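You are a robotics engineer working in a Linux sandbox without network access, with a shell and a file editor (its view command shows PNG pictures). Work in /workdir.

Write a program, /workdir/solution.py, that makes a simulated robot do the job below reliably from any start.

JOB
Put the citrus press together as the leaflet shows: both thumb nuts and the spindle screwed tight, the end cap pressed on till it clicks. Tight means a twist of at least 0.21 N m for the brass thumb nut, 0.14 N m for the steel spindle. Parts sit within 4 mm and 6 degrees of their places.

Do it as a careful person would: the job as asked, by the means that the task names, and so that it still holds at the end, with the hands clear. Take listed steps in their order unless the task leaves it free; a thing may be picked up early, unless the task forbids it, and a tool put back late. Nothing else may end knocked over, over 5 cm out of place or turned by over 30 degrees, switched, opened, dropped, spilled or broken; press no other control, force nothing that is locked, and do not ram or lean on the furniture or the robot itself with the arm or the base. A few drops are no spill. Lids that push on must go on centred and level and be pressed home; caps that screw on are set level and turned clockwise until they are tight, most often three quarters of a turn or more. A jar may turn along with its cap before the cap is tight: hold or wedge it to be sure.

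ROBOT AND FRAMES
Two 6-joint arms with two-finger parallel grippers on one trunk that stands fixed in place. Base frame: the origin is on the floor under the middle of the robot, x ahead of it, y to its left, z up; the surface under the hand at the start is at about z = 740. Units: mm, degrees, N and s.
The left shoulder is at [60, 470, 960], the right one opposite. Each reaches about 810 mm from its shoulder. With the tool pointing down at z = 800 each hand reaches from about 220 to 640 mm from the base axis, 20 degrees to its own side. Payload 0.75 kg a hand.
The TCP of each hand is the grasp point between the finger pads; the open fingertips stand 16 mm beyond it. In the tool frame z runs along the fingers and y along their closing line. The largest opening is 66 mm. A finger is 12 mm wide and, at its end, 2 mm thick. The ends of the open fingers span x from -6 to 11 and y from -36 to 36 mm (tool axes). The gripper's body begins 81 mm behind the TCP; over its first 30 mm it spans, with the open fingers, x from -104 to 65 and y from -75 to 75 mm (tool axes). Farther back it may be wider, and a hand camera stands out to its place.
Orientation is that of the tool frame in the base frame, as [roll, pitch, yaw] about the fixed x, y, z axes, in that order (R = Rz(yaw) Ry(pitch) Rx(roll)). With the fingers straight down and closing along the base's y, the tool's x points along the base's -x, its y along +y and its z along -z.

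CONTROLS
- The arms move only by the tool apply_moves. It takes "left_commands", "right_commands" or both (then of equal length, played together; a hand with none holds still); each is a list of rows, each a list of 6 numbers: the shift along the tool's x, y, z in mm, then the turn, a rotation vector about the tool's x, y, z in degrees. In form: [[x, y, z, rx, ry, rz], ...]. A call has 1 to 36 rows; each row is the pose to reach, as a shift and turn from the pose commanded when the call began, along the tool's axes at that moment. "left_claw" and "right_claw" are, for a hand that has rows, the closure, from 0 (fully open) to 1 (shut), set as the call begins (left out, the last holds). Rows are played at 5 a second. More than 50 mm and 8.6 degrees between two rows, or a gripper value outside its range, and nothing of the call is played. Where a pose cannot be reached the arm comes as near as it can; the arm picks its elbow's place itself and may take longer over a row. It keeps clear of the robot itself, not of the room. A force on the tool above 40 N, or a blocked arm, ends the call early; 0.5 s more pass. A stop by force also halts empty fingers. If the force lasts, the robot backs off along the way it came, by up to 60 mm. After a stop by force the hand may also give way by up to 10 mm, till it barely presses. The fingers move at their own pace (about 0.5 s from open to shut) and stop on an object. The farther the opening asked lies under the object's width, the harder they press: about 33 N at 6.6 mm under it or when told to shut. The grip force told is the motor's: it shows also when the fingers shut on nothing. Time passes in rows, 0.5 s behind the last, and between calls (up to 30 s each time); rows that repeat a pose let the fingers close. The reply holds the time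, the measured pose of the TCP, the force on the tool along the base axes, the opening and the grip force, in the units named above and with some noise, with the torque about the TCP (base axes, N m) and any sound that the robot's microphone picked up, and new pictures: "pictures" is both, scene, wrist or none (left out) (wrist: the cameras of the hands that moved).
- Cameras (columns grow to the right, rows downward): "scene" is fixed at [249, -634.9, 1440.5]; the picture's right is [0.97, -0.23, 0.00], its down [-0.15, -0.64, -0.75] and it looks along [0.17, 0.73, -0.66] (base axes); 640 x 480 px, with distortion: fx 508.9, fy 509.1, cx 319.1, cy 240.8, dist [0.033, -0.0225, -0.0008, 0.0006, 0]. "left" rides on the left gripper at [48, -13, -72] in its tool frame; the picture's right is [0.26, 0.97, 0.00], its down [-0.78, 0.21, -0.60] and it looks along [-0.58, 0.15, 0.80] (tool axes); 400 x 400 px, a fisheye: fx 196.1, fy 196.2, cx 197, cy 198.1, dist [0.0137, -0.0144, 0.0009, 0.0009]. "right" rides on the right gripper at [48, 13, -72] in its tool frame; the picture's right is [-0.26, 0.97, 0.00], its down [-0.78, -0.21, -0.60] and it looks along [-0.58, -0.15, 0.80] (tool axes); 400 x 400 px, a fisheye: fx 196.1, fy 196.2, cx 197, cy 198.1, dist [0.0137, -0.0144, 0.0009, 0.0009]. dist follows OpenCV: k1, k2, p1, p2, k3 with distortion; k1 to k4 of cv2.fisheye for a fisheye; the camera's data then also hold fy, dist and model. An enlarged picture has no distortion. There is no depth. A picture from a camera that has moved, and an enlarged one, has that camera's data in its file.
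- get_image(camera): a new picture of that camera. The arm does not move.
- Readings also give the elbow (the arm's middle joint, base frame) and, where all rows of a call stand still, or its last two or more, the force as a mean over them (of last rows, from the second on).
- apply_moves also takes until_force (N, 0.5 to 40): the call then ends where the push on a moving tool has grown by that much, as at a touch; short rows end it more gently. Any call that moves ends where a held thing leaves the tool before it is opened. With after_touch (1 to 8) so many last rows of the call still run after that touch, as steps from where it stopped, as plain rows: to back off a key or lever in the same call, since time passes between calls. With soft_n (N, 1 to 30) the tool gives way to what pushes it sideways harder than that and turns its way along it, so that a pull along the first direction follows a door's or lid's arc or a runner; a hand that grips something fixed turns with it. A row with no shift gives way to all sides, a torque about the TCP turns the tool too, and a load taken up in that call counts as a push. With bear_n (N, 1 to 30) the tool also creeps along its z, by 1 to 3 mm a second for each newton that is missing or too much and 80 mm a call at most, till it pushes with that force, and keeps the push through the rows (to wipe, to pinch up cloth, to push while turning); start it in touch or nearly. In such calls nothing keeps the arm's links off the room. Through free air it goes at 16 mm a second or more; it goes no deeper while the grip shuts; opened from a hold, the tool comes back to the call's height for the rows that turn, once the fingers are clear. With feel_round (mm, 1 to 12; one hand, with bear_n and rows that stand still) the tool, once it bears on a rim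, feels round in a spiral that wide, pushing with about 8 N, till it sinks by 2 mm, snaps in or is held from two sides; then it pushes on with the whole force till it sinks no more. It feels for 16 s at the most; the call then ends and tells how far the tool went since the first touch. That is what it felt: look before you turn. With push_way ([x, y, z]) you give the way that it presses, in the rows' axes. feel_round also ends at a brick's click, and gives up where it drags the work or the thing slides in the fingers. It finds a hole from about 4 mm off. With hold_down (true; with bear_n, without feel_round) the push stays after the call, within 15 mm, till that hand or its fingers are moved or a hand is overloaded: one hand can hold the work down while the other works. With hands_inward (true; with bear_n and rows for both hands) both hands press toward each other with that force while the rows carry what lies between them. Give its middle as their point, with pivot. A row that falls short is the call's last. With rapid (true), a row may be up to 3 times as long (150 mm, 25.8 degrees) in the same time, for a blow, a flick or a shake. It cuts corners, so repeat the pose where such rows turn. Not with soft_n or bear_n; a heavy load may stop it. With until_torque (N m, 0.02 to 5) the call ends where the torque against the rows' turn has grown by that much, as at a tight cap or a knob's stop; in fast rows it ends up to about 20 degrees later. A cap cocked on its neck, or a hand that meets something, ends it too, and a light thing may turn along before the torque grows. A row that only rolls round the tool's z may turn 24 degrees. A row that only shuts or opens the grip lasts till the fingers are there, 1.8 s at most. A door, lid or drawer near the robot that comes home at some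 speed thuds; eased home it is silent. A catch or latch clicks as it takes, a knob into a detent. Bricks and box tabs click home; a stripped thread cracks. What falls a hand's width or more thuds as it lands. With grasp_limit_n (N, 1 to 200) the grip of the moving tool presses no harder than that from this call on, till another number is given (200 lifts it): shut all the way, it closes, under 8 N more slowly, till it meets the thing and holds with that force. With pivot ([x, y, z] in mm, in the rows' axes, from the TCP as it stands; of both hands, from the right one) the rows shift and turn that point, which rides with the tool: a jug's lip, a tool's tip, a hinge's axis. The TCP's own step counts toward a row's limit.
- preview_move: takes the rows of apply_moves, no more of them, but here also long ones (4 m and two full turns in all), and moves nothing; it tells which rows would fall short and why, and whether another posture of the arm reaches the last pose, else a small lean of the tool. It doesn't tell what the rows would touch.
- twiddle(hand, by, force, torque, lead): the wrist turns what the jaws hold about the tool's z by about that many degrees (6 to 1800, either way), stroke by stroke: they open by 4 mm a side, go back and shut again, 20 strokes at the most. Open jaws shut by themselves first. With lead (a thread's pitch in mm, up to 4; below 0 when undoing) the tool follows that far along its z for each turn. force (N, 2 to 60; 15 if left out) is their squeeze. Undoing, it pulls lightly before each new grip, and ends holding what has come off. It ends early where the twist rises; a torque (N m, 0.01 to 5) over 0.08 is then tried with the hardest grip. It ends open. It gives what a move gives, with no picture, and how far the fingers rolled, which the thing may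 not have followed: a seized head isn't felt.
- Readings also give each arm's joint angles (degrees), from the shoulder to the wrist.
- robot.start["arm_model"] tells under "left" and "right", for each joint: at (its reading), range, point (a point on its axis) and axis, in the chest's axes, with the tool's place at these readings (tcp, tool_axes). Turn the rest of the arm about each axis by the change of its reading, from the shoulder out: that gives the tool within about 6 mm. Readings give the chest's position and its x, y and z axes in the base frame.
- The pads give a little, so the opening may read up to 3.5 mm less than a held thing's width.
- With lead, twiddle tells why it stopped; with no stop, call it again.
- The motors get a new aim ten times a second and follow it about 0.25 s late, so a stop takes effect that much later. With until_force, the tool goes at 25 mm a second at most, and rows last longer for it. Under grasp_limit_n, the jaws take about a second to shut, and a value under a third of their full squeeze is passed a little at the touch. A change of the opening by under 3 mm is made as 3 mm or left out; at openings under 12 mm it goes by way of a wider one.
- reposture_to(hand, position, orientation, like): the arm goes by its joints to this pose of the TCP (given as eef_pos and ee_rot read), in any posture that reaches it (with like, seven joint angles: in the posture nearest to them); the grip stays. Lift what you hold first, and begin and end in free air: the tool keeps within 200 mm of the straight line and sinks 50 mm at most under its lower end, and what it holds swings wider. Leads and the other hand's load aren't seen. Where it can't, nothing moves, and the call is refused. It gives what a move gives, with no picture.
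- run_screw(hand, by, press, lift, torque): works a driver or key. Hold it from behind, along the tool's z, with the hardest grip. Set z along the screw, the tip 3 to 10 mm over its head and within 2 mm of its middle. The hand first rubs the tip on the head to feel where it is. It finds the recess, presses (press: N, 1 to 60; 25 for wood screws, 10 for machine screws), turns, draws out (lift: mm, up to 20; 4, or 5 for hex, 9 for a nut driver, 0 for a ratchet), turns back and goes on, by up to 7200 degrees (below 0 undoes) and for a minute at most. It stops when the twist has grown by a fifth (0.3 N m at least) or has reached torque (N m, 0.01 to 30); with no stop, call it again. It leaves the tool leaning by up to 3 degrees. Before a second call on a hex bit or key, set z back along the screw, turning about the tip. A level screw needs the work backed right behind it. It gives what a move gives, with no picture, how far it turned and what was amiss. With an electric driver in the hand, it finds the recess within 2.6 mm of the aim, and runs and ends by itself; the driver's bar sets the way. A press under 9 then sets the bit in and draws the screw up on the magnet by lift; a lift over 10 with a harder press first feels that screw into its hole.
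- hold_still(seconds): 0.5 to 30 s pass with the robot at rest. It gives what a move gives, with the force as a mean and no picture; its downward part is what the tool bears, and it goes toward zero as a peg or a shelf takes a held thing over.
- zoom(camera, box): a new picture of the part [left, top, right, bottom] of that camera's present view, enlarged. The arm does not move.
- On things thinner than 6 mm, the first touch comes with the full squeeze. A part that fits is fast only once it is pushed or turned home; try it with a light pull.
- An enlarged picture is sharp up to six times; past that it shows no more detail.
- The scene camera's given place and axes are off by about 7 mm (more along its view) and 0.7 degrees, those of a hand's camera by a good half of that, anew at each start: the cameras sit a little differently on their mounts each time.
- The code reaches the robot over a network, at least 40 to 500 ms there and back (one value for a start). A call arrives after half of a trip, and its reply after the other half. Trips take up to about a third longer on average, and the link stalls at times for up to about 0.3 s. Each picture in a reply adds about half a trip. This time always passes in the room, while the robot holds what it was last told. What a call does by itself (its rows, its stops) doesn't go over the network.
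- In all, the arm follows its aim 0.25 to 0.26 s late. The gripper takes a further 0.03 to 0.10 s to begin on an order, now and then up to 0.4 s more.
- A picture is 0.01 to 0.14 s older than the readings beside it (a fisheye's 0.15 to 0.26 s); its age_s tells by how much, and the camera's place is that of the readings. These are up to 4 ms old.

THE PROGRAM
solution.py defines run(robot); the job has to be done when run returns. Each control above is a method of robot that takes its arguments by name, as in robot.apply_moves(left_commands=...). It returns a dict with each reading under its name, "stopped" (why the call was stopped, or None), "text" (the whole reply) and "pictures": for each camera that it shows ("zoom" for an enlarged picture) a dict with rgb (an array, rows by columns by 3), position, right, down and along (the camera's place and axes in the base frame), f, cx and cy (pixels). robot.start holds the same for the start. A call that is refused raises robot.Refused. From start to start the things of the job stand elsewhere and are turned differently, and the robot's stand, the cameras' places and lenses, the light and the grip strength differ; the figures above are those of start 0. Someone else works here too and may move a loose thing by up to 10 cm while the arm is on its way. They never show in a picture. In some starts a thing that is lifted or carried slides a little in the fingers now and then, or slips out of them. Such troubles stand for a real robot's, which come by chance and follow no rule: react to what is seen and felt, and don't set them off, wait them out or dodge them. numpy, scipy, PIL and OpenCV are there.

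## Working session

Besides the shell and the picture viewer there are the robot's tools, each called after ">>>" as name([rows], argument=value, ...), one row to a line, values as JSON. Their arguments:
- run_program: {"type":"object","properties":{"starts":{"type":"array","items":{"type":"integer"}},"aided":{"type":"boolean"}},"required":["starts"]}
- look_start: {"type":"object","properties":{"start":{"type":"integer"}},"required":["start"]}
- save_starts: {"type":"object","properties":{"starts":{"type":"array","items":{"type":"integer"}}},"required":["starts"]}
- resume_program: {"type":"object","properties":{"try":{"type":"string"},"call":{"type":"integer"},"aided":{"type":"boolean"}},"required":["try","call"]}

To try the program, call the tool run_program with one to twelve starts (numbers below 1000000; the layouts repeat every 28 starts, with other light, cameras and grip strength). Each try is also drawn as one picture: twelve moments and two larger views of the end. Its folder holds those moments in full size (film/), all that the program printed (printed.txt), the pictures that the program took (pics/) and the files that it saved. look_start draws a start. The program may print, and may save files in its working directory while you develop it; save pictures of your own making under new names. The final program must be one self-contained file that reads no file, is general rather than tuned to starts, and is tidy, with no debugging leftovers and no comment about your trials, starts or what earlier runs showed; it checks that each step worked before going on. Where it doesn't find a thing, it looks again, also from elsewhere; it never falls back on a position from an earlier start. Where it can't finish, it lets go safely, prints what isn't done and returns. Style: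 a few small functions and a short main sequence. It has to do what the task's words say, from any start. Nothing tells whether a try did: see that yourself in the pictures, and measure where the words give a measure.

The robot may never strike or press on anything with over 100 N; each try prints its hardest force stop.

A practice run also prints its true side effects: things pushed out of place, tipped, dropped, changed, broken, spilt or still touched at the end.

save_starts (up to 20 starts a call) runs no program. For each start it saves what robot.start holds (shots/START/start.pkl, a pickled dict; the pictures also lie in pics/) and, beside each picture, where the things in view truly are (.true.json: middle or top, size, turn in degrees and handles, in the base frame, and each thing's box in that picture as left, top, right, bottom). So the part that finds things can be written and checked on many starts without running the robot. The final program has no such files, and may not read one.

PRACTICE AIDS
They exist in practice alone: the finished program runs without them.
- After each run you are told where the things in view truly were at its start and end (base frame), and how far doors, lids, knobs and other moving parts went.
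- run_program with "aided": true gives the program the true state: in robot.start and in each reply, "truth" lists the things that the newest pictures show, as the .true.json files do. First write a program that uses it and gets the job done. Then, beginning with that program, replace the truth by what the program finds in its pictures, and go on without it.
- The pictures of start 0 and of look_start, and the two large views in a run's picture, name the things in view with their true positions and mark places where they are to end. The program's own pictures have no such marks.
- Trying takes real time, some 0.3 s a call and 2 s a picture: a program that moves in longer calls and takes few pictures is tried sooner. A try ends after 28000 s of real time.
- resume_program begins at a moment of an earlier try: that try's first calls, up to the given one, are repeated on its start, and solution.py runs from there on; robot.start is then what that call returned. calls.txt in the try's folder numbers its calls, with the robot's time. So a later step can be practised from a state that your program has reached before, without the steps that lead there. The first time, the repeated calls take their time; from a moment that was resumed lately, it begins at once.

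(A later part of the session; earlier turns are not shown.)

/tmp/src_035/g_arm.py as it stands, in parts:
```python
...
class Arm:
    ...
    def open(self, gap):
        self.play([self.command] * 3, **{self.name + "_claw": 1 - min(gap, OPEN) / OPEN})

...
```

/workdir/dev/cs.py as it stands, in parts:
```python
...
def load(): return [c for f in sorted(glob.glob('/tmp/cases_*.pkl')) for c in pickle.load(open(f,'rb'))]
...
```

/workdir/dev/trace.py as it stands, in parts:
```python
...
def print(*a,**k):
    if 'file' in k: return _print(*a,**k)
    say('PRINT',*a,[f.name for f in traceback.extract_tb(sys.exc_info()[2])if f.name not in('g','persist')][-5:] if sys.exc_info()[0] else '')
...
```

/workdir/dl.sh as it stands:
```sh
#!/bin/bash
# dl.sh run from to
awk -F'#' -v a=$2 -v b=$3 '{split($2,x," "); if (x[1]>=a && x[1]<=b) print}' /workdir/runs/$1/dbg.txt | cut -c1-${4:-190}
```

View /tmp/m.png

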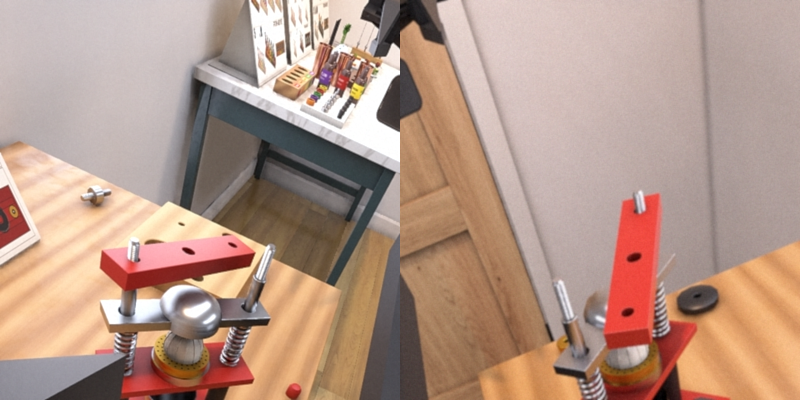

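```bash
cd /workdir; python3 - <<'E'
import pickle,numpy as np
np.set_printoptions(precision=1,suppress=True,linewidth=200)
for run,a,b in (('036_start28',518,537),('037_start14',990,1018),('037_start29',895,924)):
    for c,k,before,r,n in pickle.load(open(f'runs/{run}/log.pkl','rb')):
        if a<=n<=b: print(run,n,c[:5],before[0][0],np.delete(r['left_joint angles'],2),r['left_eef_pos'],r['left_ft_force'])
E
./dl.sh 037_start14 985 1018 170 | grep -v look | tail -12
```

```text
036_start28 518 apply [ -43.3   -5.7   96.   123.4    7.2 -138.5] [  48.4    1.2  106.9 -167.4  -30.4  157.5] [364.9, 93.5, 1018.1] [0.2, 0.0, -0.6]
036_start28 519 repos [ -48.2    0.9  106.2  167.1  -31.2 -157. ] [  48.4    1.2  107.  -167.6  -31.1  157.6] [363.6, 94.9, 1016.1] [-1.5, 2.0, 0.1]
036_start28 523 apply [ -48.2    0.9  106.2  167.1  -31.2 -157. ] [ 48.3  13.3 120.  -93.4  -9.3  81.2] [360.3, 84.7, 896.1] [0.2, 0.0, -0.9]
036_start28 526 apply [-48.2  13.  119.9  92.7  -9.4 -81.1] [ 48.3  13.6 120.2 -87.8  -9.5  75.8] [360.5, 83.9, 894.3] [-1.3, 0.4, 1.0]
036_start28 527 apply [-48.2  13.4 120.   85.8  -9.8 -74.3] [ 48.3  15.1 120.5 -75.7  -9.7  63.9] [361.5, 83.2, 884.6] [-0.7, 0.5, 0.3]
036_start28 530 apply [-48.1  14.9 120.6  72.9 -10.4 -61.1] [ 48.2  15.4 120.6 -72.1 -10.1  60.2] [361.7, 82.5, 883.7] [-1.2, 1.2, 2.7]
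036_start28 533 apply [-48.2  15.3 120.2  72.6 -10.1 -61.1] [ 48.2  15.6 120.6 -72.  -10.2  60.1] [361.6, 82.7, 882.4] [-1.3, 0.8, 0.7]
036_start28 534 apply [-48.2  15.3 120.2  72.6 -10.1 -61.1] [  48.1   11.7  120.2 -102.9  -10.1   91.1] [357.6, 86.8, 904.5] [1.1, -1.7, -2.1]
036_start28 535 apply [-48.1  10.4 119.1 103.3 -10.3 -91.5] [  48.1   11.7  120.1 -103.   -10.1   91.1] [358.0, 86.6, 905.1] [0.5, -1.3, -1.8]
036_start28 536 apply [-48.1  10.4 119.1 103.3 -10.3 -91.5] [  48.     9.6  119.6 -118.7  -11.6  106.6] [355.9, 89.6, 917.7] [0.4, -0.8, -2.6]
036_start28 537 apply [ -48.     8.2  118.6  120.2  -11.4 -108.3] [  48.3    1.1  107.1 -168.2  -31.1  158.2] [364.5, 96.4, 1015.8] [1.7, 0.0, -2.6]
037_start14 994 apply [-37.6  40.6  49.3 -17.8 109.9 -33.2] [ 37.3  47.5  39.   20.7 119.5  35.1] [399.0, 134.8, 968.3] [-6.8, 6.4, -3.2]
037_start14 1000 apply [-36.9  46.7  38.9 -21.  119.4 -35.4] [ 37.1  47.1  40.5  21.1 118.3  35. ] [398.2, 134.5, 965.0] [9.7, -5.9, -1.5]
037_start14 1001 apply [-36.9  44.5  40.6 -21.4 118.2 -34.9] [ 37.1  46.6  42.3  20.8 116.6  34.5] [398.8, 134.2, 959.9] [9.0, -4.2, 2.4]
037_start14 1002 apply [-36.9  44.4  42.8 -20.5 116.1 -34.3] [ 37.2  47.5  41.8  20.4 116.8  34.2] [399.6, 134.3, 953.8] [8.9, -5.2, -1.4]
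037_start14 1007 apply [-37.2  44.5  42.7 -20.5 116.2 -34.2] [ 37.3  47.6  38.6  20.6 119.7  35. ] [399.5, 135.0, 969.3] [-7.0, 6.8, -2.2]
037_start14 1008 apply [-37.3  47.1  37.8 -20.9 119.9 -35.1] [ 42.   29.5  56.5  10.6 101.5  33.7] [387.1, 126.9, 1017.7] [2.3, -1.7, -1.2]
037_start14 1010 apply [-42.1  27.3  56.5 -10.6 101.4 -33.8] [ 11.   38.   63.9  32.1 104.8 -85.3] [473.9, 284.8, 948.1] [-3.2, -5.6, 6.0]
037_start14 1011 apply [ -9.5  39.1  62.5 -30.8 106.1  88.6] [  -1.    41.3   67.3   40.   107.  -133.7] [487.1, 354.1, 930.6] [-8.5, -4.8, 11.3]
037_start14 1012 repos [  1.2  40.9  67.3 -40.3 107.3 133.8] [  -0.2   41.4   67.4   40.   107.2 -133. ] [484.3, 348.9, 929.3] [-4.8, -0.9, 1.0]
037_start14 1015 apply [  1.2  40.9  67.3 -40.3 107.3 133.8] [  -1.2   48.2   67.3   38.   101.9 -137.7] [493.2, 358.6, 864.9] [-21.0, -1.4, 29.6]
037_start14 1018 apply [  3.1  50.1  66.6 -36.7  99.7 141.5] [  -1.3   48.4   67.2   38.4  102.  -138. ] [493.3, 358.8, 864.9] [-7.3, 0.8, -1.2]
037_start29 895 apply [-50.2  23.9  77.5  11.7  70.6  52.4] [ 50.2  24.6  78.8 -12.   69.5 -51.7] [408.0, 113.8, 943.9] [-0.8, 1.3, -2.0]
037_start29 896 apply [-50.1  25.1  79.2  11.4  70.   52.6] [ 50.   25.1  77.7 -11.4  71.3 -52.9] [406.5, 114.3, 945.2] [-3.1, 6.5, -20.8]
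037_start29 897 apply [-49.7  24.5  76.2  11.2  72.1  53.7] [ 50.   25.   77.9 -11.3  71.  -52.8] [406.4, 114.4, 945.3] [5.8, -8.0, -10.0]
037_start29 898 apply [-50.   22.7  77.5  11.2  71.3  53. ] [ 50.1  24.9  77.9 -11.4  71.2 -52.8] [405.8, 114.5, 945.2] [2.5, -0.9, -24.5]
037_start29 899 apply [-50.1  22.7  76.6  11.6  71.5  53. ] [ 50.3  24.9  78.2 -12.4  70.2 -52.4] [408.7, 113.8, 944.5] [2.8, -2.4, 3.0]
037_start29 900 apply [-50.1  25.1  79.2  11.8  69.7  52.2] [ 50.4  24.4  80.4 -13.1  67.4 -50.4] [408.7, 113.4, 938.6] [-1.5, 0.8, -0.4]
037_start29 901 apply [-50.4  24.4  80.4  13.1  67.3  50.4] [ 49.6  25.7  77.5 -11.   71.5 -51.7] [408.4, 116.0, 940.7] [-2.9, 4.6, -21.3]
037_start29 902 apply [-49.7  24.4  76.2  11.2  72.1  53.6] [ 49.6  25.7  77.4 -11.   71.5 -51.8] [408.5, 116.0, 940.9] [6.8, -7.7, -15.3]
037_start29 903 apply [-49.6  23.6  77.5  11.1  71.6  52. ] [ 50.   25.3  78.2 -11.8  71.  -51.4] [407.0, 116.7, 940.5] [8.9, -11.2, -12.2]
037_start29 904 apply [-50.   23.1  78.3  12.   71.1  51.6] [ 50.   24.5  79.5 -11.8  69.8 -51.4] [405.4, 117.2, 940.8] [7.6, -7.4, -12.5]
037_start29 905 apply [-50.1  23.1  79.3  11.5  69.6  52.6] [ 50.   24.2  79.9 -11.5  69.7 -53.6] [404.3, 117.7, 942.0] [-3.2, 5.0, -18.2]
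037_start29 906 apply [-50.   24.7  78.5  11.5  69.6  52.6] [ 49.9  24.4  79.3 -11.5  69.8 -53.6] [406.2, 116.5, 942.5] [-3.2, 7.4, -17.6]
037_start29 907 apply [-50.1  25.1  77.9  11.9  69.6  52.2] [ 50.2  24.5  78.1 -10.8  71.9 -54.8] [401.5, 114.9, 947.7] [-4.5, 5.4, -26.7]
037_start29 908 apply [-49.7  24.4  76.3  11.3  72.   53.2] [ 50.4  24.5  78.  -10.8  71.6 -54.8] [401.4, 113.2, 947.9] [-2.1, 3.7, -25.6]
037_start29 909 apply [-50.2  24.3  76.7  10.9  71.8  54.6] [ 50.4  24.7  78.  -11.4  71.1 -53.2] [404.5, 113.1, 946.9] [-4.3, 3.7, -22.4]
037_start29 910 apply [-50.2  24.5  76.6  11.6  71.2  53.1] [ 50.3  24.5  79.  -12.9  69.2 -52.4] [409.5, 114.6, 944.8] [1.9, -2.7, -1.2]
037_start29 911 apply [-50.   25.1  79.3  11.9  69.6  52.1] [ 50.3  24.   79.6 -12.5  69.  -51.8] [407.0, 115.6, 945.4] [-2.6, 2.6, -11.6]
037_start29 912 apply [-50.   24.9  78.3  11.6  69.6  52.5] [ 50.2  24.3  79.2 -12.4  69.4 -52. ] [408.0, 115.1, 945.5] [-4.8, 7.0, -15.4]
037_start29 913 apply [-50.   25.1  77.9  11.6  69.8  52.5] [ 50.2  24.4  78.4 -11.7  71.3 -52.4] [404.4, 116.5, 947.7] [-5.8, 6.2, -26.2]
037_start29 914 apply [-49.8  24.4  76.3  11.3  71.9  53.5] [ 50.2  24.4  78.4 -11.7  71.3 -52.4] [404.5, 116.3, 947.7] [-4.0, 6.0, -26.1]
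037_start29 919 apply [-49.8  24.4  76.3  11.3  71.9  53.5] [ 50.2  24.5  76.7 -11.7  73.3 -52.4] [405.1, 116.2, 955.3] [0.5, -0.4, -28.3]
037_start29 920 apply [-50.1  22.3  75.4  11.5  73.6  52.6] [ 48.1  33.   48.8  -5.  101.2 -62.1] [406.3, 109.8, 1023.5] [-7.1, 7.3, -29.9]
1642.2 #1001     go l by [  0.5   0.6 -10.7] err [ 0.1 -0.5  5.6] 0.56 F [ 9. -4.  2.] T
1642.2 #1001  WIGGLE bracket offset [0.71 5.95 0.55] [ 0.22 -0.61  5.55]
1648.0 #1002     follow l 24 to [-37.  47.  42. -17. 118. -34.] dq [-0.1  0.4 -0.8  0.2  0.4  0.1]
1648.0 #1002     go l by [-0.1  0.5 -5.6] err [ 0.9 -0.4 -0.4] 0.27 F [ 9. -5. -1.] T
1648.0 #1002  wiggled bracket offset [ 1.01 -0.34  0.16] [ 0.93 -0.17 -0.42]
1648.0 #1006 PRINT Trouble: the left arm cannot go there in a straight line ['put_in', 'pass_gate', 'pass_gate', 'go', 'go']
1651.6 #1007     go l by [ 0.  0. 15.] err [ 0.5  0.7 -0. ] 0.16 F [-7.  7. -2.] 
1653.7 #1008     go l by [-2.5 -2.  51.8] err [-7.9 -3.3 -3. ] 2.39 F [ 2. -2. -1.] 
1661.7 #1011     follow l 25 to [  2.  44.  64. -34. 109. 136.] dq [-1.9 -2.2  2.4 -1.8 -0.7 -2.3]
1666.2 #1015     go l by [  9.9  26.2 -87.7] err [ -2.6 -14.9  23.8] 1.45 F [-21.  -1.  30.] 
1670.3 #1018 apply_moves STOPPED stopped in row 6 (left hand): the force on the tool passed its limit at 45 N (the readings are from after the stop); the commanded pose i
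1670.3 #1018 PRINT Trouble: stopped in row 6 (left hand): the force on the tool passed its limit at 45 N (the readings are from after the stop); the commanded pose is now
```

```bash
cd /workdir; ls; ls src dev; wc -l src/*; cat mk.sh
```

```text
dev
dl.sh
mk.sh
mont.py
pics
runs
shots
sm.py
solution.py
src
start0
tab.py
v
dev:
calib.py
cases.py
cs.py
dbg.py
e1.py
e2.py
e3.py
e4.py
e5.py
e6.py
ed.py
exp.py
j1.py
kin.py
lib.py
models.py
pfit.py
plot.py
r1.py
r2.py
r3.py
r4.py
r5.py
replay.py
s1.py
s2.py
s3.py
s4.py
s5.py
s6.py
show.py
t1.py
t2.py
t3.py
t4.py
t5.py
t6.py
t7.py
trace.py
u1.py
u10.py
u2.py
u3.py
u4.py
u5.py
u6.py
u7.py
u8.py
u9.py
vis.py
w1.py
w2.py
w3.py
w4.py
x1.py
x2.py
x3.py
x4.py
x5.py
x6.py
x7.py
y1.py
y2.py
z1.py
z2.py
z3.py
z4.py

src:
a_geometry.py
b_shapes.py
c_parts.py
d_robot.py
e_belief.py
f_pictures.py
g_arm.py
h_search.py
i_world.py
j_ways.py
k_survey.py
l_grasps.py
m_skills.py
n_tow.py
o_fitting.py
p_screwing.py
q_main.py
   128 src/a_geometry.py
   136 src/b_shapes.py
    93 src/c_parts.py
   102 src/d_robot.py
   132 src/e_belief.py
   235 src/f_pictures.py
   175 src/g_arm.py
   145 src/h_search.py
    71 src/i_world.py
    96 src/j_ways.py
   149 src/k_survey.py
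   174 src/l_grasps.py
   134 src/m_skills.py
   143 src/n_tow.py
   134 src/o_fitting.py
   107 src/p_screwing.py
    76 src/q_main.py
  2230 total
#!/bin/bash
# mk.sh [dev files]: builds solution.py
cd /workdir
if [ $# = 0 ]; then cat src/[a-z]_*.py > solution.py; else cat src/[a-z]_*.py dev/show.py dev/dbg.py "$@" > solution.py; fi
python3 -c "exec(open('solution.py').read())" && wc -l solution.py
```

```bash
cd /workdir; cat src/a_*.py src/b_*.py src/c_*.py src/d_*.py
```

```text
"""Put the citrus press together.

Every part has a shape model whose edges are fitted to the pictures. One Kalman filter
holds the parts' poses together with the errors of the joints and cameras, so each look
also calibrates the robot. Grasps and ways are checked against the same models.
Units are mm and degrees; a pose is a 4 x 4 matrix; a twist is a shift and a rotation
vector along a pose's own axes.
"""
import contextlib
import copy
import functools
import itertools
import operator
import re
from collections import namedtuple

import cv2
import numpy as np
from scipy.ndimage import maximum_filter
from scipy.spatial import ConvexHull
from scipy.spatial.transform import Rotation

TABLE = 740.0
UP = np.array([0.0, 0.0, 1.0])


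class Trouble(Exception):
    """A step did not work."""


class Refusal(Trouble):
    """The robot refused a call, and nothing moved."""


class FellShort(Trouble):
    """An arm could not follow its rows."""


# ---------------------------------------------------------------- geometry

norm, first = np.linalg.norm, operator.itemgetter(0)


def unit(v):
    return v / np.maximum(norm(v, axis=-1, keepdims=True), 1e-9)


def pose(shift=(0, 0, 0), turn=(0, 0, 0)):
    T = np.eye(4)
    T[:3, :3] = cv2.Rodrigues(np.radians(np.asarray(turn, float)))[0]
    T[:3, 3] = shift
    return T


def about(axis, angle):
    """A turn about the x, y or z axis."""
    i, j = {"x": (1, 2), "y": (2, 0), "z": (0, 1)}[axis]
    T = np.eye(4)
    T[i, i] = T[j, j] = np.cos(np.radians(angle))
    T[j, i] = np.sin(np.radians(angle))
    T[i, j] = -T[j, i]
    return T


def shift(x=0, y=0, z=0):
    T = np.eye(4)
    T[:3, 3] = x, y, z
    return T


def inv(T):
    out = np.eye(4)
    out[:3, :3] = T[:3, :3].T
    out[:3, 3] = -T[:3, 3] @ T[:3, :3]
    return out


def carry(T, points):
    return np.asarray(points) @ T[:3, :3].T + T[:3, 3]


def twist(A, B):
    """The twist that takes pose A to pose B."""
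    D = inv(A) @ B
    return np.r_[D[:3, 3], np.degrees(Rotation.from_matrix(D[:3, :3]).as_rotvec())]


def moved(T, by):
    return T @ pose(by[:3], by[3:])


def transfer(T):
    """Maps a frame's twist to that of a frame fixed to it at T."""
    R = T[:3, :3].T
    return np.block([[R, np.radians(R @ np.cross(np.eye(3), T[:3, 3]).T)], [np.zeros((3, 3)), R]])


def angle(a, b):
    return np.degrees(np.arccos(np.clip(unit(a) @ unit(b), -1, 1)))


def heading(v):
    return np.degrees(np.arctan2(v[1], v[0]))


def leaning(place, yaw=0, tilt=0, spin=0):
    """A tool pose whose fingers lean from straight down toward the heading yaw."""
    return shift(*place) @ about("z", yaw) @ about("y", 180 - tilt) @ about("z", spin)


def pointing(place, target, spin=0):
    way = np.subtract(target, place)
    return leaning(place, heading(way), angle(way, -UP), spin)


def spread(mm, degrees):
    """Covariance of a twist; each argument is one number or three."""
    return np.diag(np.r_[np.broadcast_to(mm, 3), np.broadcast_to(degrees, 3)] ** 2.0)


def grid(*axes):
    return np.stack(np.meshgrid(*axes, indexing="ij"), -1).reshape(-1, len(axes))


def ramp(x, zero, one):
    return np.clip((x - zero) / (one - zero), 0, 1)


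# ---------------------------------------------------------------- shapes
# Edges are rows of a point and its tangent; a skin is points all over the surface.

RAY_STEPS = np.r_[np.arange(0.8, 8, 0.8), np.arange(8, 60, 2.0), np.arange(60, 260, 4.0)]


def segment(a, b, step):
    way = np.subtract(b, a)
    count = int(norm(way) / step + 0.5)
    share = (np.arange(count)[:, None] + 0.5) / max(count, 1)
    return np.c_[a + share * way, np.tile(unit(way), (count, 1))]


def circle(x, radius, z, step, y=0):
    count = max(12, int(2 * np.pi * radius / step))
    a = (np.arange(count) + 0.5) * 2 * np.pi / count
    c, s = np.cos(a), np.sin(a)
    return np.c_[x + radius * c, y + radius * s, np.full(count, z), -s, c, np.zeros(count)]


class Solid:
    def hides(self, points, eye):
        way = eye - points
        far = norm(way, axis=1, keepdims=True)
        steps = np.minimum(RAY_STEPS, far)[..., None]
        return self.holds(points[:, None] + steps * (way / far)[:, None]).any(1)


class Lathe(Solid):
    """A turned solid: a closed (radius, height) outline about an upright axis at x."""

    def __init__(self, outline, x=0):
        self.x, self.outline = x, np.array(outline, float)
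        self.sides = np.roll(self.outline, -1, 0) - self.outline
        self.normals = unit(self.sides[:, ::-1] * [1, -1])
        self.sharp = (self.normals * np.roll(self.normals, 1, 0)).sum(1) < 0.82
        self.bottom = self.outline[:, 1].min() - 1
        cells = (self.outline - [0, self.bottom]) * 4
        section = np.zeros(cells.max(0)[::-1].astype(int) + 5, np.uint8)
        cv2.fillPoly(section, [np.int32(np.round(cells * 16))], 1, shift=4)
        self.section = cv2.erode(section, np.ones((3, 3))) > 0

    def holds(self, points):
        rows, columns = self.section.shape
        r = np.hypot(points[..., 0] - self.x, points[..., 1]) * 4 + 0.5
        z = (points[..., 2] - self.bottom) * 4 + 0.5
        return self.section[np.clip(z, 0, rows - 1).astype(int), np.minimum(r, columns - 1).astype(int)]

    def skin(self, step):
        spots = [corner + share * side for corner, side in zip(self.outline, self.sides)
                 for share in np.arange(0, 0.99, 1 / np.ceil(norm(side) / step))]
        return np.vstack([circle(self.x, r, z, step)[:, :3] for r, z in spots])

    def edges(self, eye, step):
        eye = eye - [self.x, 0, 0]
        far, rows = np.hypot(*eye[:2]), []
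        for k, ((r, z), (dr, dz), (nr, nz)) in enumerate(zip(self.outline, self.sides, self.normals)):
            if r > 0:
                ring = circle(self.x, r, z, step)
                outward = ring[:, 4] * eye[0] - ring[:, 3] * eye[1] - r
                one, other = (n[0] * outward + n[1] * (eye[2] - z) > 0 for n in self.normals[[k - 1, k]])
                rows.append(ring[one | other if self.sharp[k] else one ^ other])
            grazing = nr * r - nz * (eye[2] - z)
            if abs(grazing) < nr * far:
                for a in np.radians(heading(eye)) + np.array([-1, 1]) * np.arccos(grazing / (nr * far)):
                    c, s = np.cos(a), np.sin(a)
                    start = np.array([self.x + r * c, r * s, z])
                    rows.append(segment(start, start + [dr * c, dr * s, dz], step))
        return np.vstack(rows)


def tube(inner, outer, length):
    return Lathe([(inner, 0), (outer, 0), (outer, length), (inner, length)])


class Slab(Solid):
    """A block lying on z = 0, with holes (x, y, radius, height of the floor)."""

    def __init__(self, length, width, height, holes):
        self.size, self.holes = np.array([length / 2, width / 2, height]), holes

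    def holds(self, points):
        x, y, z = np.moveaxis(points, -1, 0)
        inside = (abs(x) < self.size[0] - 0.2) & (abs(y) < self.size[1] - 0.2)
        inside &= (z > 0.2) & (z < self.size[2] - 0.2)
        for hx, hy, radius, floor in self.holes:
            inside &= (np.hypot(x - hx, y - hy) > radius + 0.2) | (z < floor - 0.2)
        return inside

    def skin(self, step):
        low = self.size * [-1, -1, 0]
        points = grid(*[np.linspace(a, b, int((b - a) / step) + 2) for a, b in zip(low, self.size)])
        points = points[((points == low) | (points == self.size)).any(1)]
        return points[self.holds(np.clip(points, low + 1, self.size - 1))]

    def edges(self, eye, step):
        corners = grid([-1, 1], [-1, 1], [0, 1]) * self.size
        rows = [segment(a, b, step) for a, b in itertools.combinations(corners, 2) if (a != b).sum() == 1]
        rows += [circle(x, r, z, step / 1.5, y) for x, y, r, floor in self.holes for z in (floor, self.size[2])]
        return np.vstack(rows)


class Hull:
    """A convex solid round the given corners."""

    def __init__(self, corners):
        self.corners = np.array(corners, float)
        self.planes = np.unique(ConvexHull(self.corners).equations.round(5), axis=0)
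        self.middle = (self.corners.min(0) + self.corners.max(0)) / 2
        self.radius = norm(self.corners - self.middle, axis=1).max()

    def skin(self):
        return np.vstack([np.linspace(a, b, int(norm(a - b) / 20) + 2)
                          for a, b in itertools.combinations(self.corners, 2)])

    def heights(self, points):
        """How far the points lie over each face."""
        return self.planes[:, :-1] @ np.atleast_2d(points).T + self.planes[:, -1:]

    def beyond(self, points):
        """How far, at least, each point lies outside."""
        return self.heights(points).max(0)

    def hides(self, points, eye):
        near, far = self.heights(points), self.heights(eye)
        crossing = near / np.where(abs(near - far) < 1e-9, 1e-9, near - far)
        enters = np.where(near > 0, np.where(far > 0, 2, crossing), 0).max(0)
        leaves = np.where((far > 0) & (near <= 0), crossing, 1).min(0)
        return (enters < leaves) & (far.max() > 3)


def box(xs, ys, zs):
    return Hull(grid(xs, ys, zs))


# ---------------------------------------------------------------- the parts

COLUMN = 58.0  # from the base's middle to each column
TIP = 235.0  # height of the columns
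RACK_HOLES = [(-30, y, 11.8, 5) for y in (-81, -27, 27, 81)] + [(50, 50, 22.8, 5), (50, -50, 6.3, 5)]


class Kind:
    """Shape and colour of a part. Its origin is the middle of its underside as assembled."""

    def __init__(self, name, colour, solids, count=1, symmetry=0, reversible=False, crispness=1.0, roughness=0.25):
        self.name, self.colour, self.solids, self.count = name, colour, solids, count
        self.symmetry = symmetry  # the turn after which it looks the same; 0 for a round part
        self.reversible = reversible  # whether it is the same upside down
        self.crispness = crispness  # how much of the modelled edges shows in pictures
        self.roughness = roughness  # how far its outline strays from the model
        self.skin = np.vstack([solid.skin(5) for solid in solids])
        self.outlines = [skin[ConvexHull(skin).vertices] for skin in (solid.skin(8) for solid in solids)]
        low, high = self.skin.min(0), self.skin.max(0)
        self.bounds = box(*np.c_[low, high])
        self.height, self.radius = high[2], norm(self.skin[:, :2], axis=1).max()

    def rests(self):
        """The poses in which it may lie on z = 0, its middle over the origin; the upright one first."""
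        if self.symmetry:
            return [np.eye(4)]
        outline = np.vstack([self.solids[0].outline * [sign, 1] for sign in (1, -1)])
        hull, centre, rests = ConvexHull(outline), [0, self.skin[:, 2].mean()], [np.eye(4)]
        for (a, b), (nr, nz, offset) in zip(outline[hull.simplices], hull.equations):
            steady = norm(a - b) > -0.45 * (centre[1] * nz + offset) and 0 < (centre - a) @ (b - a) < (b - a) @ (b - a)
            if steady and nr > -1e-6 and -0.99 < nz < 1.01 - 0.1 * self.reversible:
                T = shift(z=-offset) @ about("y", 90 + heading((nr, nz)))
                rests.append(shift(-carry(T, self.bounds.middle)[0]) @ T)
        return sorted(rests, key=lambda T: -T[2, 2])

    def at_rest(self, T):
        """The pose of rest on the table that is nearly T; None if there is none."""
        middle = carry(T, self.bounds.middle)
        for rest in self.rests:
            off, height = angle(T[:3, 2], UP) - angle(rest[:3, 2], UP), TABLE + carry(rest, self.bounds.middle)[2]
            if abs(off) < 5 and abs(middle[2] - height) < 2:
                return pose((*middle[:2], height), off * unit(np.cross(T[:3, 2], UP))) @ shift(*-middle) @ T
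        return None

    def holds(self, points):
        return np.any([solid.holds(points) for solid in self.solids], 0)

    def hides(self, points, eye):
        hidden = self.bounds.hides(points, eye)
        hidden[hidden] = np.any([solid.hides(points[hidden], eye) for solid in self.solids], 0)
        return hidden

    def edges(self, eye, step):
        rows = np.vstack([solid.edges(eye, step) for solid in self.solids])
        return rows[~np.any([solid.hides(rows[:, :3], eye) for solid in self.solids], 0)]


def bar(width, height, hole, middle_hole=None):
    holes = [(-COLUMN, 0, hole, 0), (COLUMN, 0, hole, 0)]
    return Slab(152, width, height, holes + ([(0, 0, middle_hole, 0)] if middle_hole else []))


def column(x):
    return Lathe([(0, 20), (6, 20), (6, 206.5), (4, 206.5), (4, 234), (3, TIP), (0, TIP)], x)


BASE = Kind("base", "red", [Slab(170, 110, 20, [(0, 0, 29.8, 15)]), column(-COLUMN), column(COLUMN)], symmetry=180)
RACK = Kind("rack", "pine", [Slab(200, 210, 35, RACK_HOLES)], symmetry=360)
DISH = Kind("drip dish", "black", [Lathe([(0, 0), (29, 0), (29, 14), (25.4, 14), (25.4, 3), (0, 3)])])
BEAKER = Kind("beaker", "steel", [Lathe([(0, 0), (22.5, 0), (28, 60), (26.6, 60), (21.2, 2), (0, 2)])])
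SLEEVE = Kind("sleeve", "black", [tube(6.6, 11, 85)], count=2, reversible=True)
BRACKET = Kind("bracket", "red", [bar(58, 8, 6.8, 22.2)], symmetry=180)
CONE = Kind("juice cone", "steel", [
    Lathe([(4, 0), (7, 0), (20, 19.5), (29, 19.5), (29, 29), (19.3, 29), (18.3, 28), (18.3, 21)])])
SIEVE = Kind("pip sieve", "brass", [
    Lathe([(0, 0), (17, 0), (17, 7), (27, 7), (27, 16), (15.6, 16), (15.6, 9), (0, 9)])])
REAMER = Kind("reamer", "white", [Lathe([
    (0, 0), (13.8, 0), (13.8, 7.4), (18.8, 7.4), (18.8, 11), (18, 19), (13.9, 26), (9.9, 31.7), (3.5, 35.3), (0, 35.3)])],
    roughness=0.5)
SPRING = Kind("spring", "steel", [tube(8, 9.8, 55)], count=2, reversible=True, crispness=0.7)
PLATE = Kind("press plate", "steel", [
    bar(30, 8, 6.8), Lathe([(0, 0), (28, 0), (28, 4), (27, 10), (20, 16.5), (11, 21), (0, 22)])], symmetry=180, crispness=0.75)
BRIDGE = Kind("bridge", "red", [bar(30, 14, 4.5, 5.5)], symmetry=180)
NUT = Kind("thumb nut", "brass", [Lathe([(4.2, 0), (7.7, 0), (7.7, 5.5), (14.7, 5.5), (14.7, 15), (4.2, 15)])], count=2, roughness=0.35)
SPINDLE = Kind("spindle", "steel", [
    Lathe([(0, 0), (4.8, 0), (4.8, 27.5), (13, 27.5), (13, 42.5), (12, 43.5), (5, 43.5), (5, 65), (3, 67), (0, 67)])],
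    crispness=0.65)
WHEEL = Kind("handwheel", "black", [tube(5.5, 27.4, 11.5)], reversible=True, roughness=0.55)
CAP = Kind("end cap", "red", [Lathe([(5, 0), (10, 0), (10, 13), (7, 17), (0, 17), (0, 12), (5, 12)])])
LOOSE = [RACK, BRACKET, BRIDGE, PLATE, WHEEL, DISH, SIEVE, BEAKER, CONE, REAMER, SLEEVE, NUT, CAP, SPRING, SPINDLE]


# ---------------------------------------------------------------- the robot's build
# Joints: waist, shoulder, elbow, forearm roll, wrist, hand roll.

SIDES = {"left": 1, "right": -1}
UPPER_ARM, ELBOW_BEND, FOREARM, HAND = 305.85, 11.23, 300.0, 199.7
JOINT_RANGE = np.array([[-175, -104, 2, -175, -105, -175], [175, 70, 178, 175, 126, 175]])
JOINT_AXES = [2, 1, 1, 2, 1, 2]
OPEN = 66.0
FINGERTIP = 16.0
PAD = shift(2, 0, 11)  # where the fingers hold a small thing
ARM_HULLS = {1: box((-35, 35), (-30, 30), (0, 320)), 2: box((-28, 28), (-38, 38), (-30, 300)),
             4: box((-25, 25), (-30, 30), (-20, 70))}
PLATFORM = box((-250, 180), (-620, 620), (780, 835))


def shoulder(side):
    return np.array([60.0, 470.0 * side, 960.0])


def links(side, q):
    """The frames of the six joints and of the tool."""
    frames = [shift(*shoulder(side)) @ about("z", q[0])]
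    for length, axis, turn in ((0, "y", q[1] + ELBOW_BEND), (UPPER_ARM, "y", q[2] - ELBOW_BEND),
                               (FOREARM, "z", q[3]), (0, "y", q[4]), (0, "z", q[5]), (HAND, "z", 0)):
        frames.append(frames[-1] @ shift(z=length) @ about(axis, turn))
    return frames


def tool_at(side, q):
    return links(side, q)[-1]


def jacobian(side, q):
    """The tool's twist for a degree of each joint."""
    *frames, tool = links(side, q)
    return np.array([transfer(inv(F) @ tool)[:, 3 + axis] for F, axis in zip(frames, JOINT_AXES)]).T


def postures(side, T):
    """Both sets of joint angles, elbow up, that put the tool at T, or as near as the arm is long."""
    wrist = T[:3, 3] - HAND * T[:3, 2] - shoulder(side)
    bend = np.arccos(np.clip((wrist @ wrist - UPPER_ARM ** 2 - FOREARM ** 2) / (2 * UPPER_ARM * FOREARM), -1, 1))
    raised = angle(wrist, UP) - np.degrees(np.arctan2(FOREARM * np.sin(bend), UPPER_ARM + FOREARM * np.cos(bend)))
    R = inv(about("z", heading(wrist)) @ about("y", raised + np.degrees(bend))) @ T
    q = np.array([heading(wrist), raised - ELBOW_BEND, np.degrees(bend) + ELBOW_BEND,
                  heading(R[:2, 2]), angle(R[:3, 2], UP), heading([-R[2, 0], R[2, 1]])])
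    flipped = np.r_[q[:3], q[3] % 360 - 180, -q[4], q[5] % 360 - 180]
    return [q, flipped]


def weight_on_joints(q):
    """Roughly the torque of the arm's own weight on the shoulder and the elbow, in N m."""
    elbow, wrist, tool = (links(1, np.r_[0, q[1:]])[k][0, 3] - 60 for k in (2, 3, 6))
    beyond = 1.1 * wrist + 0.35 * tool
    return 9.81e-3 * np.array([0, beyond + 0.82 * elbow, beyond - 1.45 * elbow, 0, 0, 0])


def ease(q):
    """How far the joints are from their stops, from a stretched elbow and from a straight wrist."""
    return min(*(q - JOINT_RANGE[0]), *(JOINT_RANGE[1] - q), q[2] - ELBOW_BEND - 10, abs(q[4]))


def straight(side, q, T, step=15):
    """Joint angles along the straight way from q to the tool pose T; None if the arm cannot go it."""
    start, path = tool_at(side, q), [q]
    way = twist(start, T)
    count = int(max(norm(way[:3]) / step, norm(way[3:]) / 4)) + 1
    for k in range(count):
        path.append(min(postures(side, moved(start, way * (k + 1) / count)), key=lambda q: norm(q - path[-1])))
    smooth = abs(np.diff(path, axis=0)).max() < 15 + step / 2
    return path[1:] if smooth and min(map(ease, path[1:])) > -6 else None


def sweep(side, route, pace=1.0):
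    """Joint angles, a row apart, along straight legs between sets of joint angles."""
    path = []
    for start, end in itertools.pairwise(route):
        speeds = np.array([jacobian(side, q) @ (end - start) for q in np.linspace(start, end, 5)])
        rows = max(norm(speeds[:, :3], axis=1).max() / 32, norm(speeds[:, 3:], axis=1).max() / 6, abs(end - start).max() / 9)
        path += list(np.linspace(start, end, int(rows / pace) + 2)[1:])
    return path


def finger(sign, gap):
    sections = (((-3, 11), (0, 2), FINGERTIP), ((-24, 32), (3, 22), -48), ((-16, 20), (3, 24), -82))
    return Hull([(x, sign * (gap / 2 + y), z) for xs, ys, z in sections for x in xs for y in ys])


@functools.cache
def gripper(side, gap):
    """The hand as convex pieces in the tool's frame: two fingers, rail, motor, lever and camera."""
    lever = [(x, y, z) for x, z in ((-104, -96), (-111, -128), (-62, -118), (-30, -125), (-30, -150)) for y in (-25, 25)]
    return [finger(1, gap), finger(-1, gap), box((-16, 20), (-75, 75), (-104, -81)),
            box((-32, 30), (-28, 28), (-165, -95)), Hull(lever), box((20, 68), (-side * 27, -side), (-92, -68))]


def arm_pieces(side, q, gap):
    """The whole arm as (pose, hull) pairs, the hand's first."""
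    frames = links(side, q)
    return [(frames[6], hull) for hull in gripper(side, round(gap))] + [(frames[k], ARM_HULLS[k]) for k in ARM_HULLS]
```

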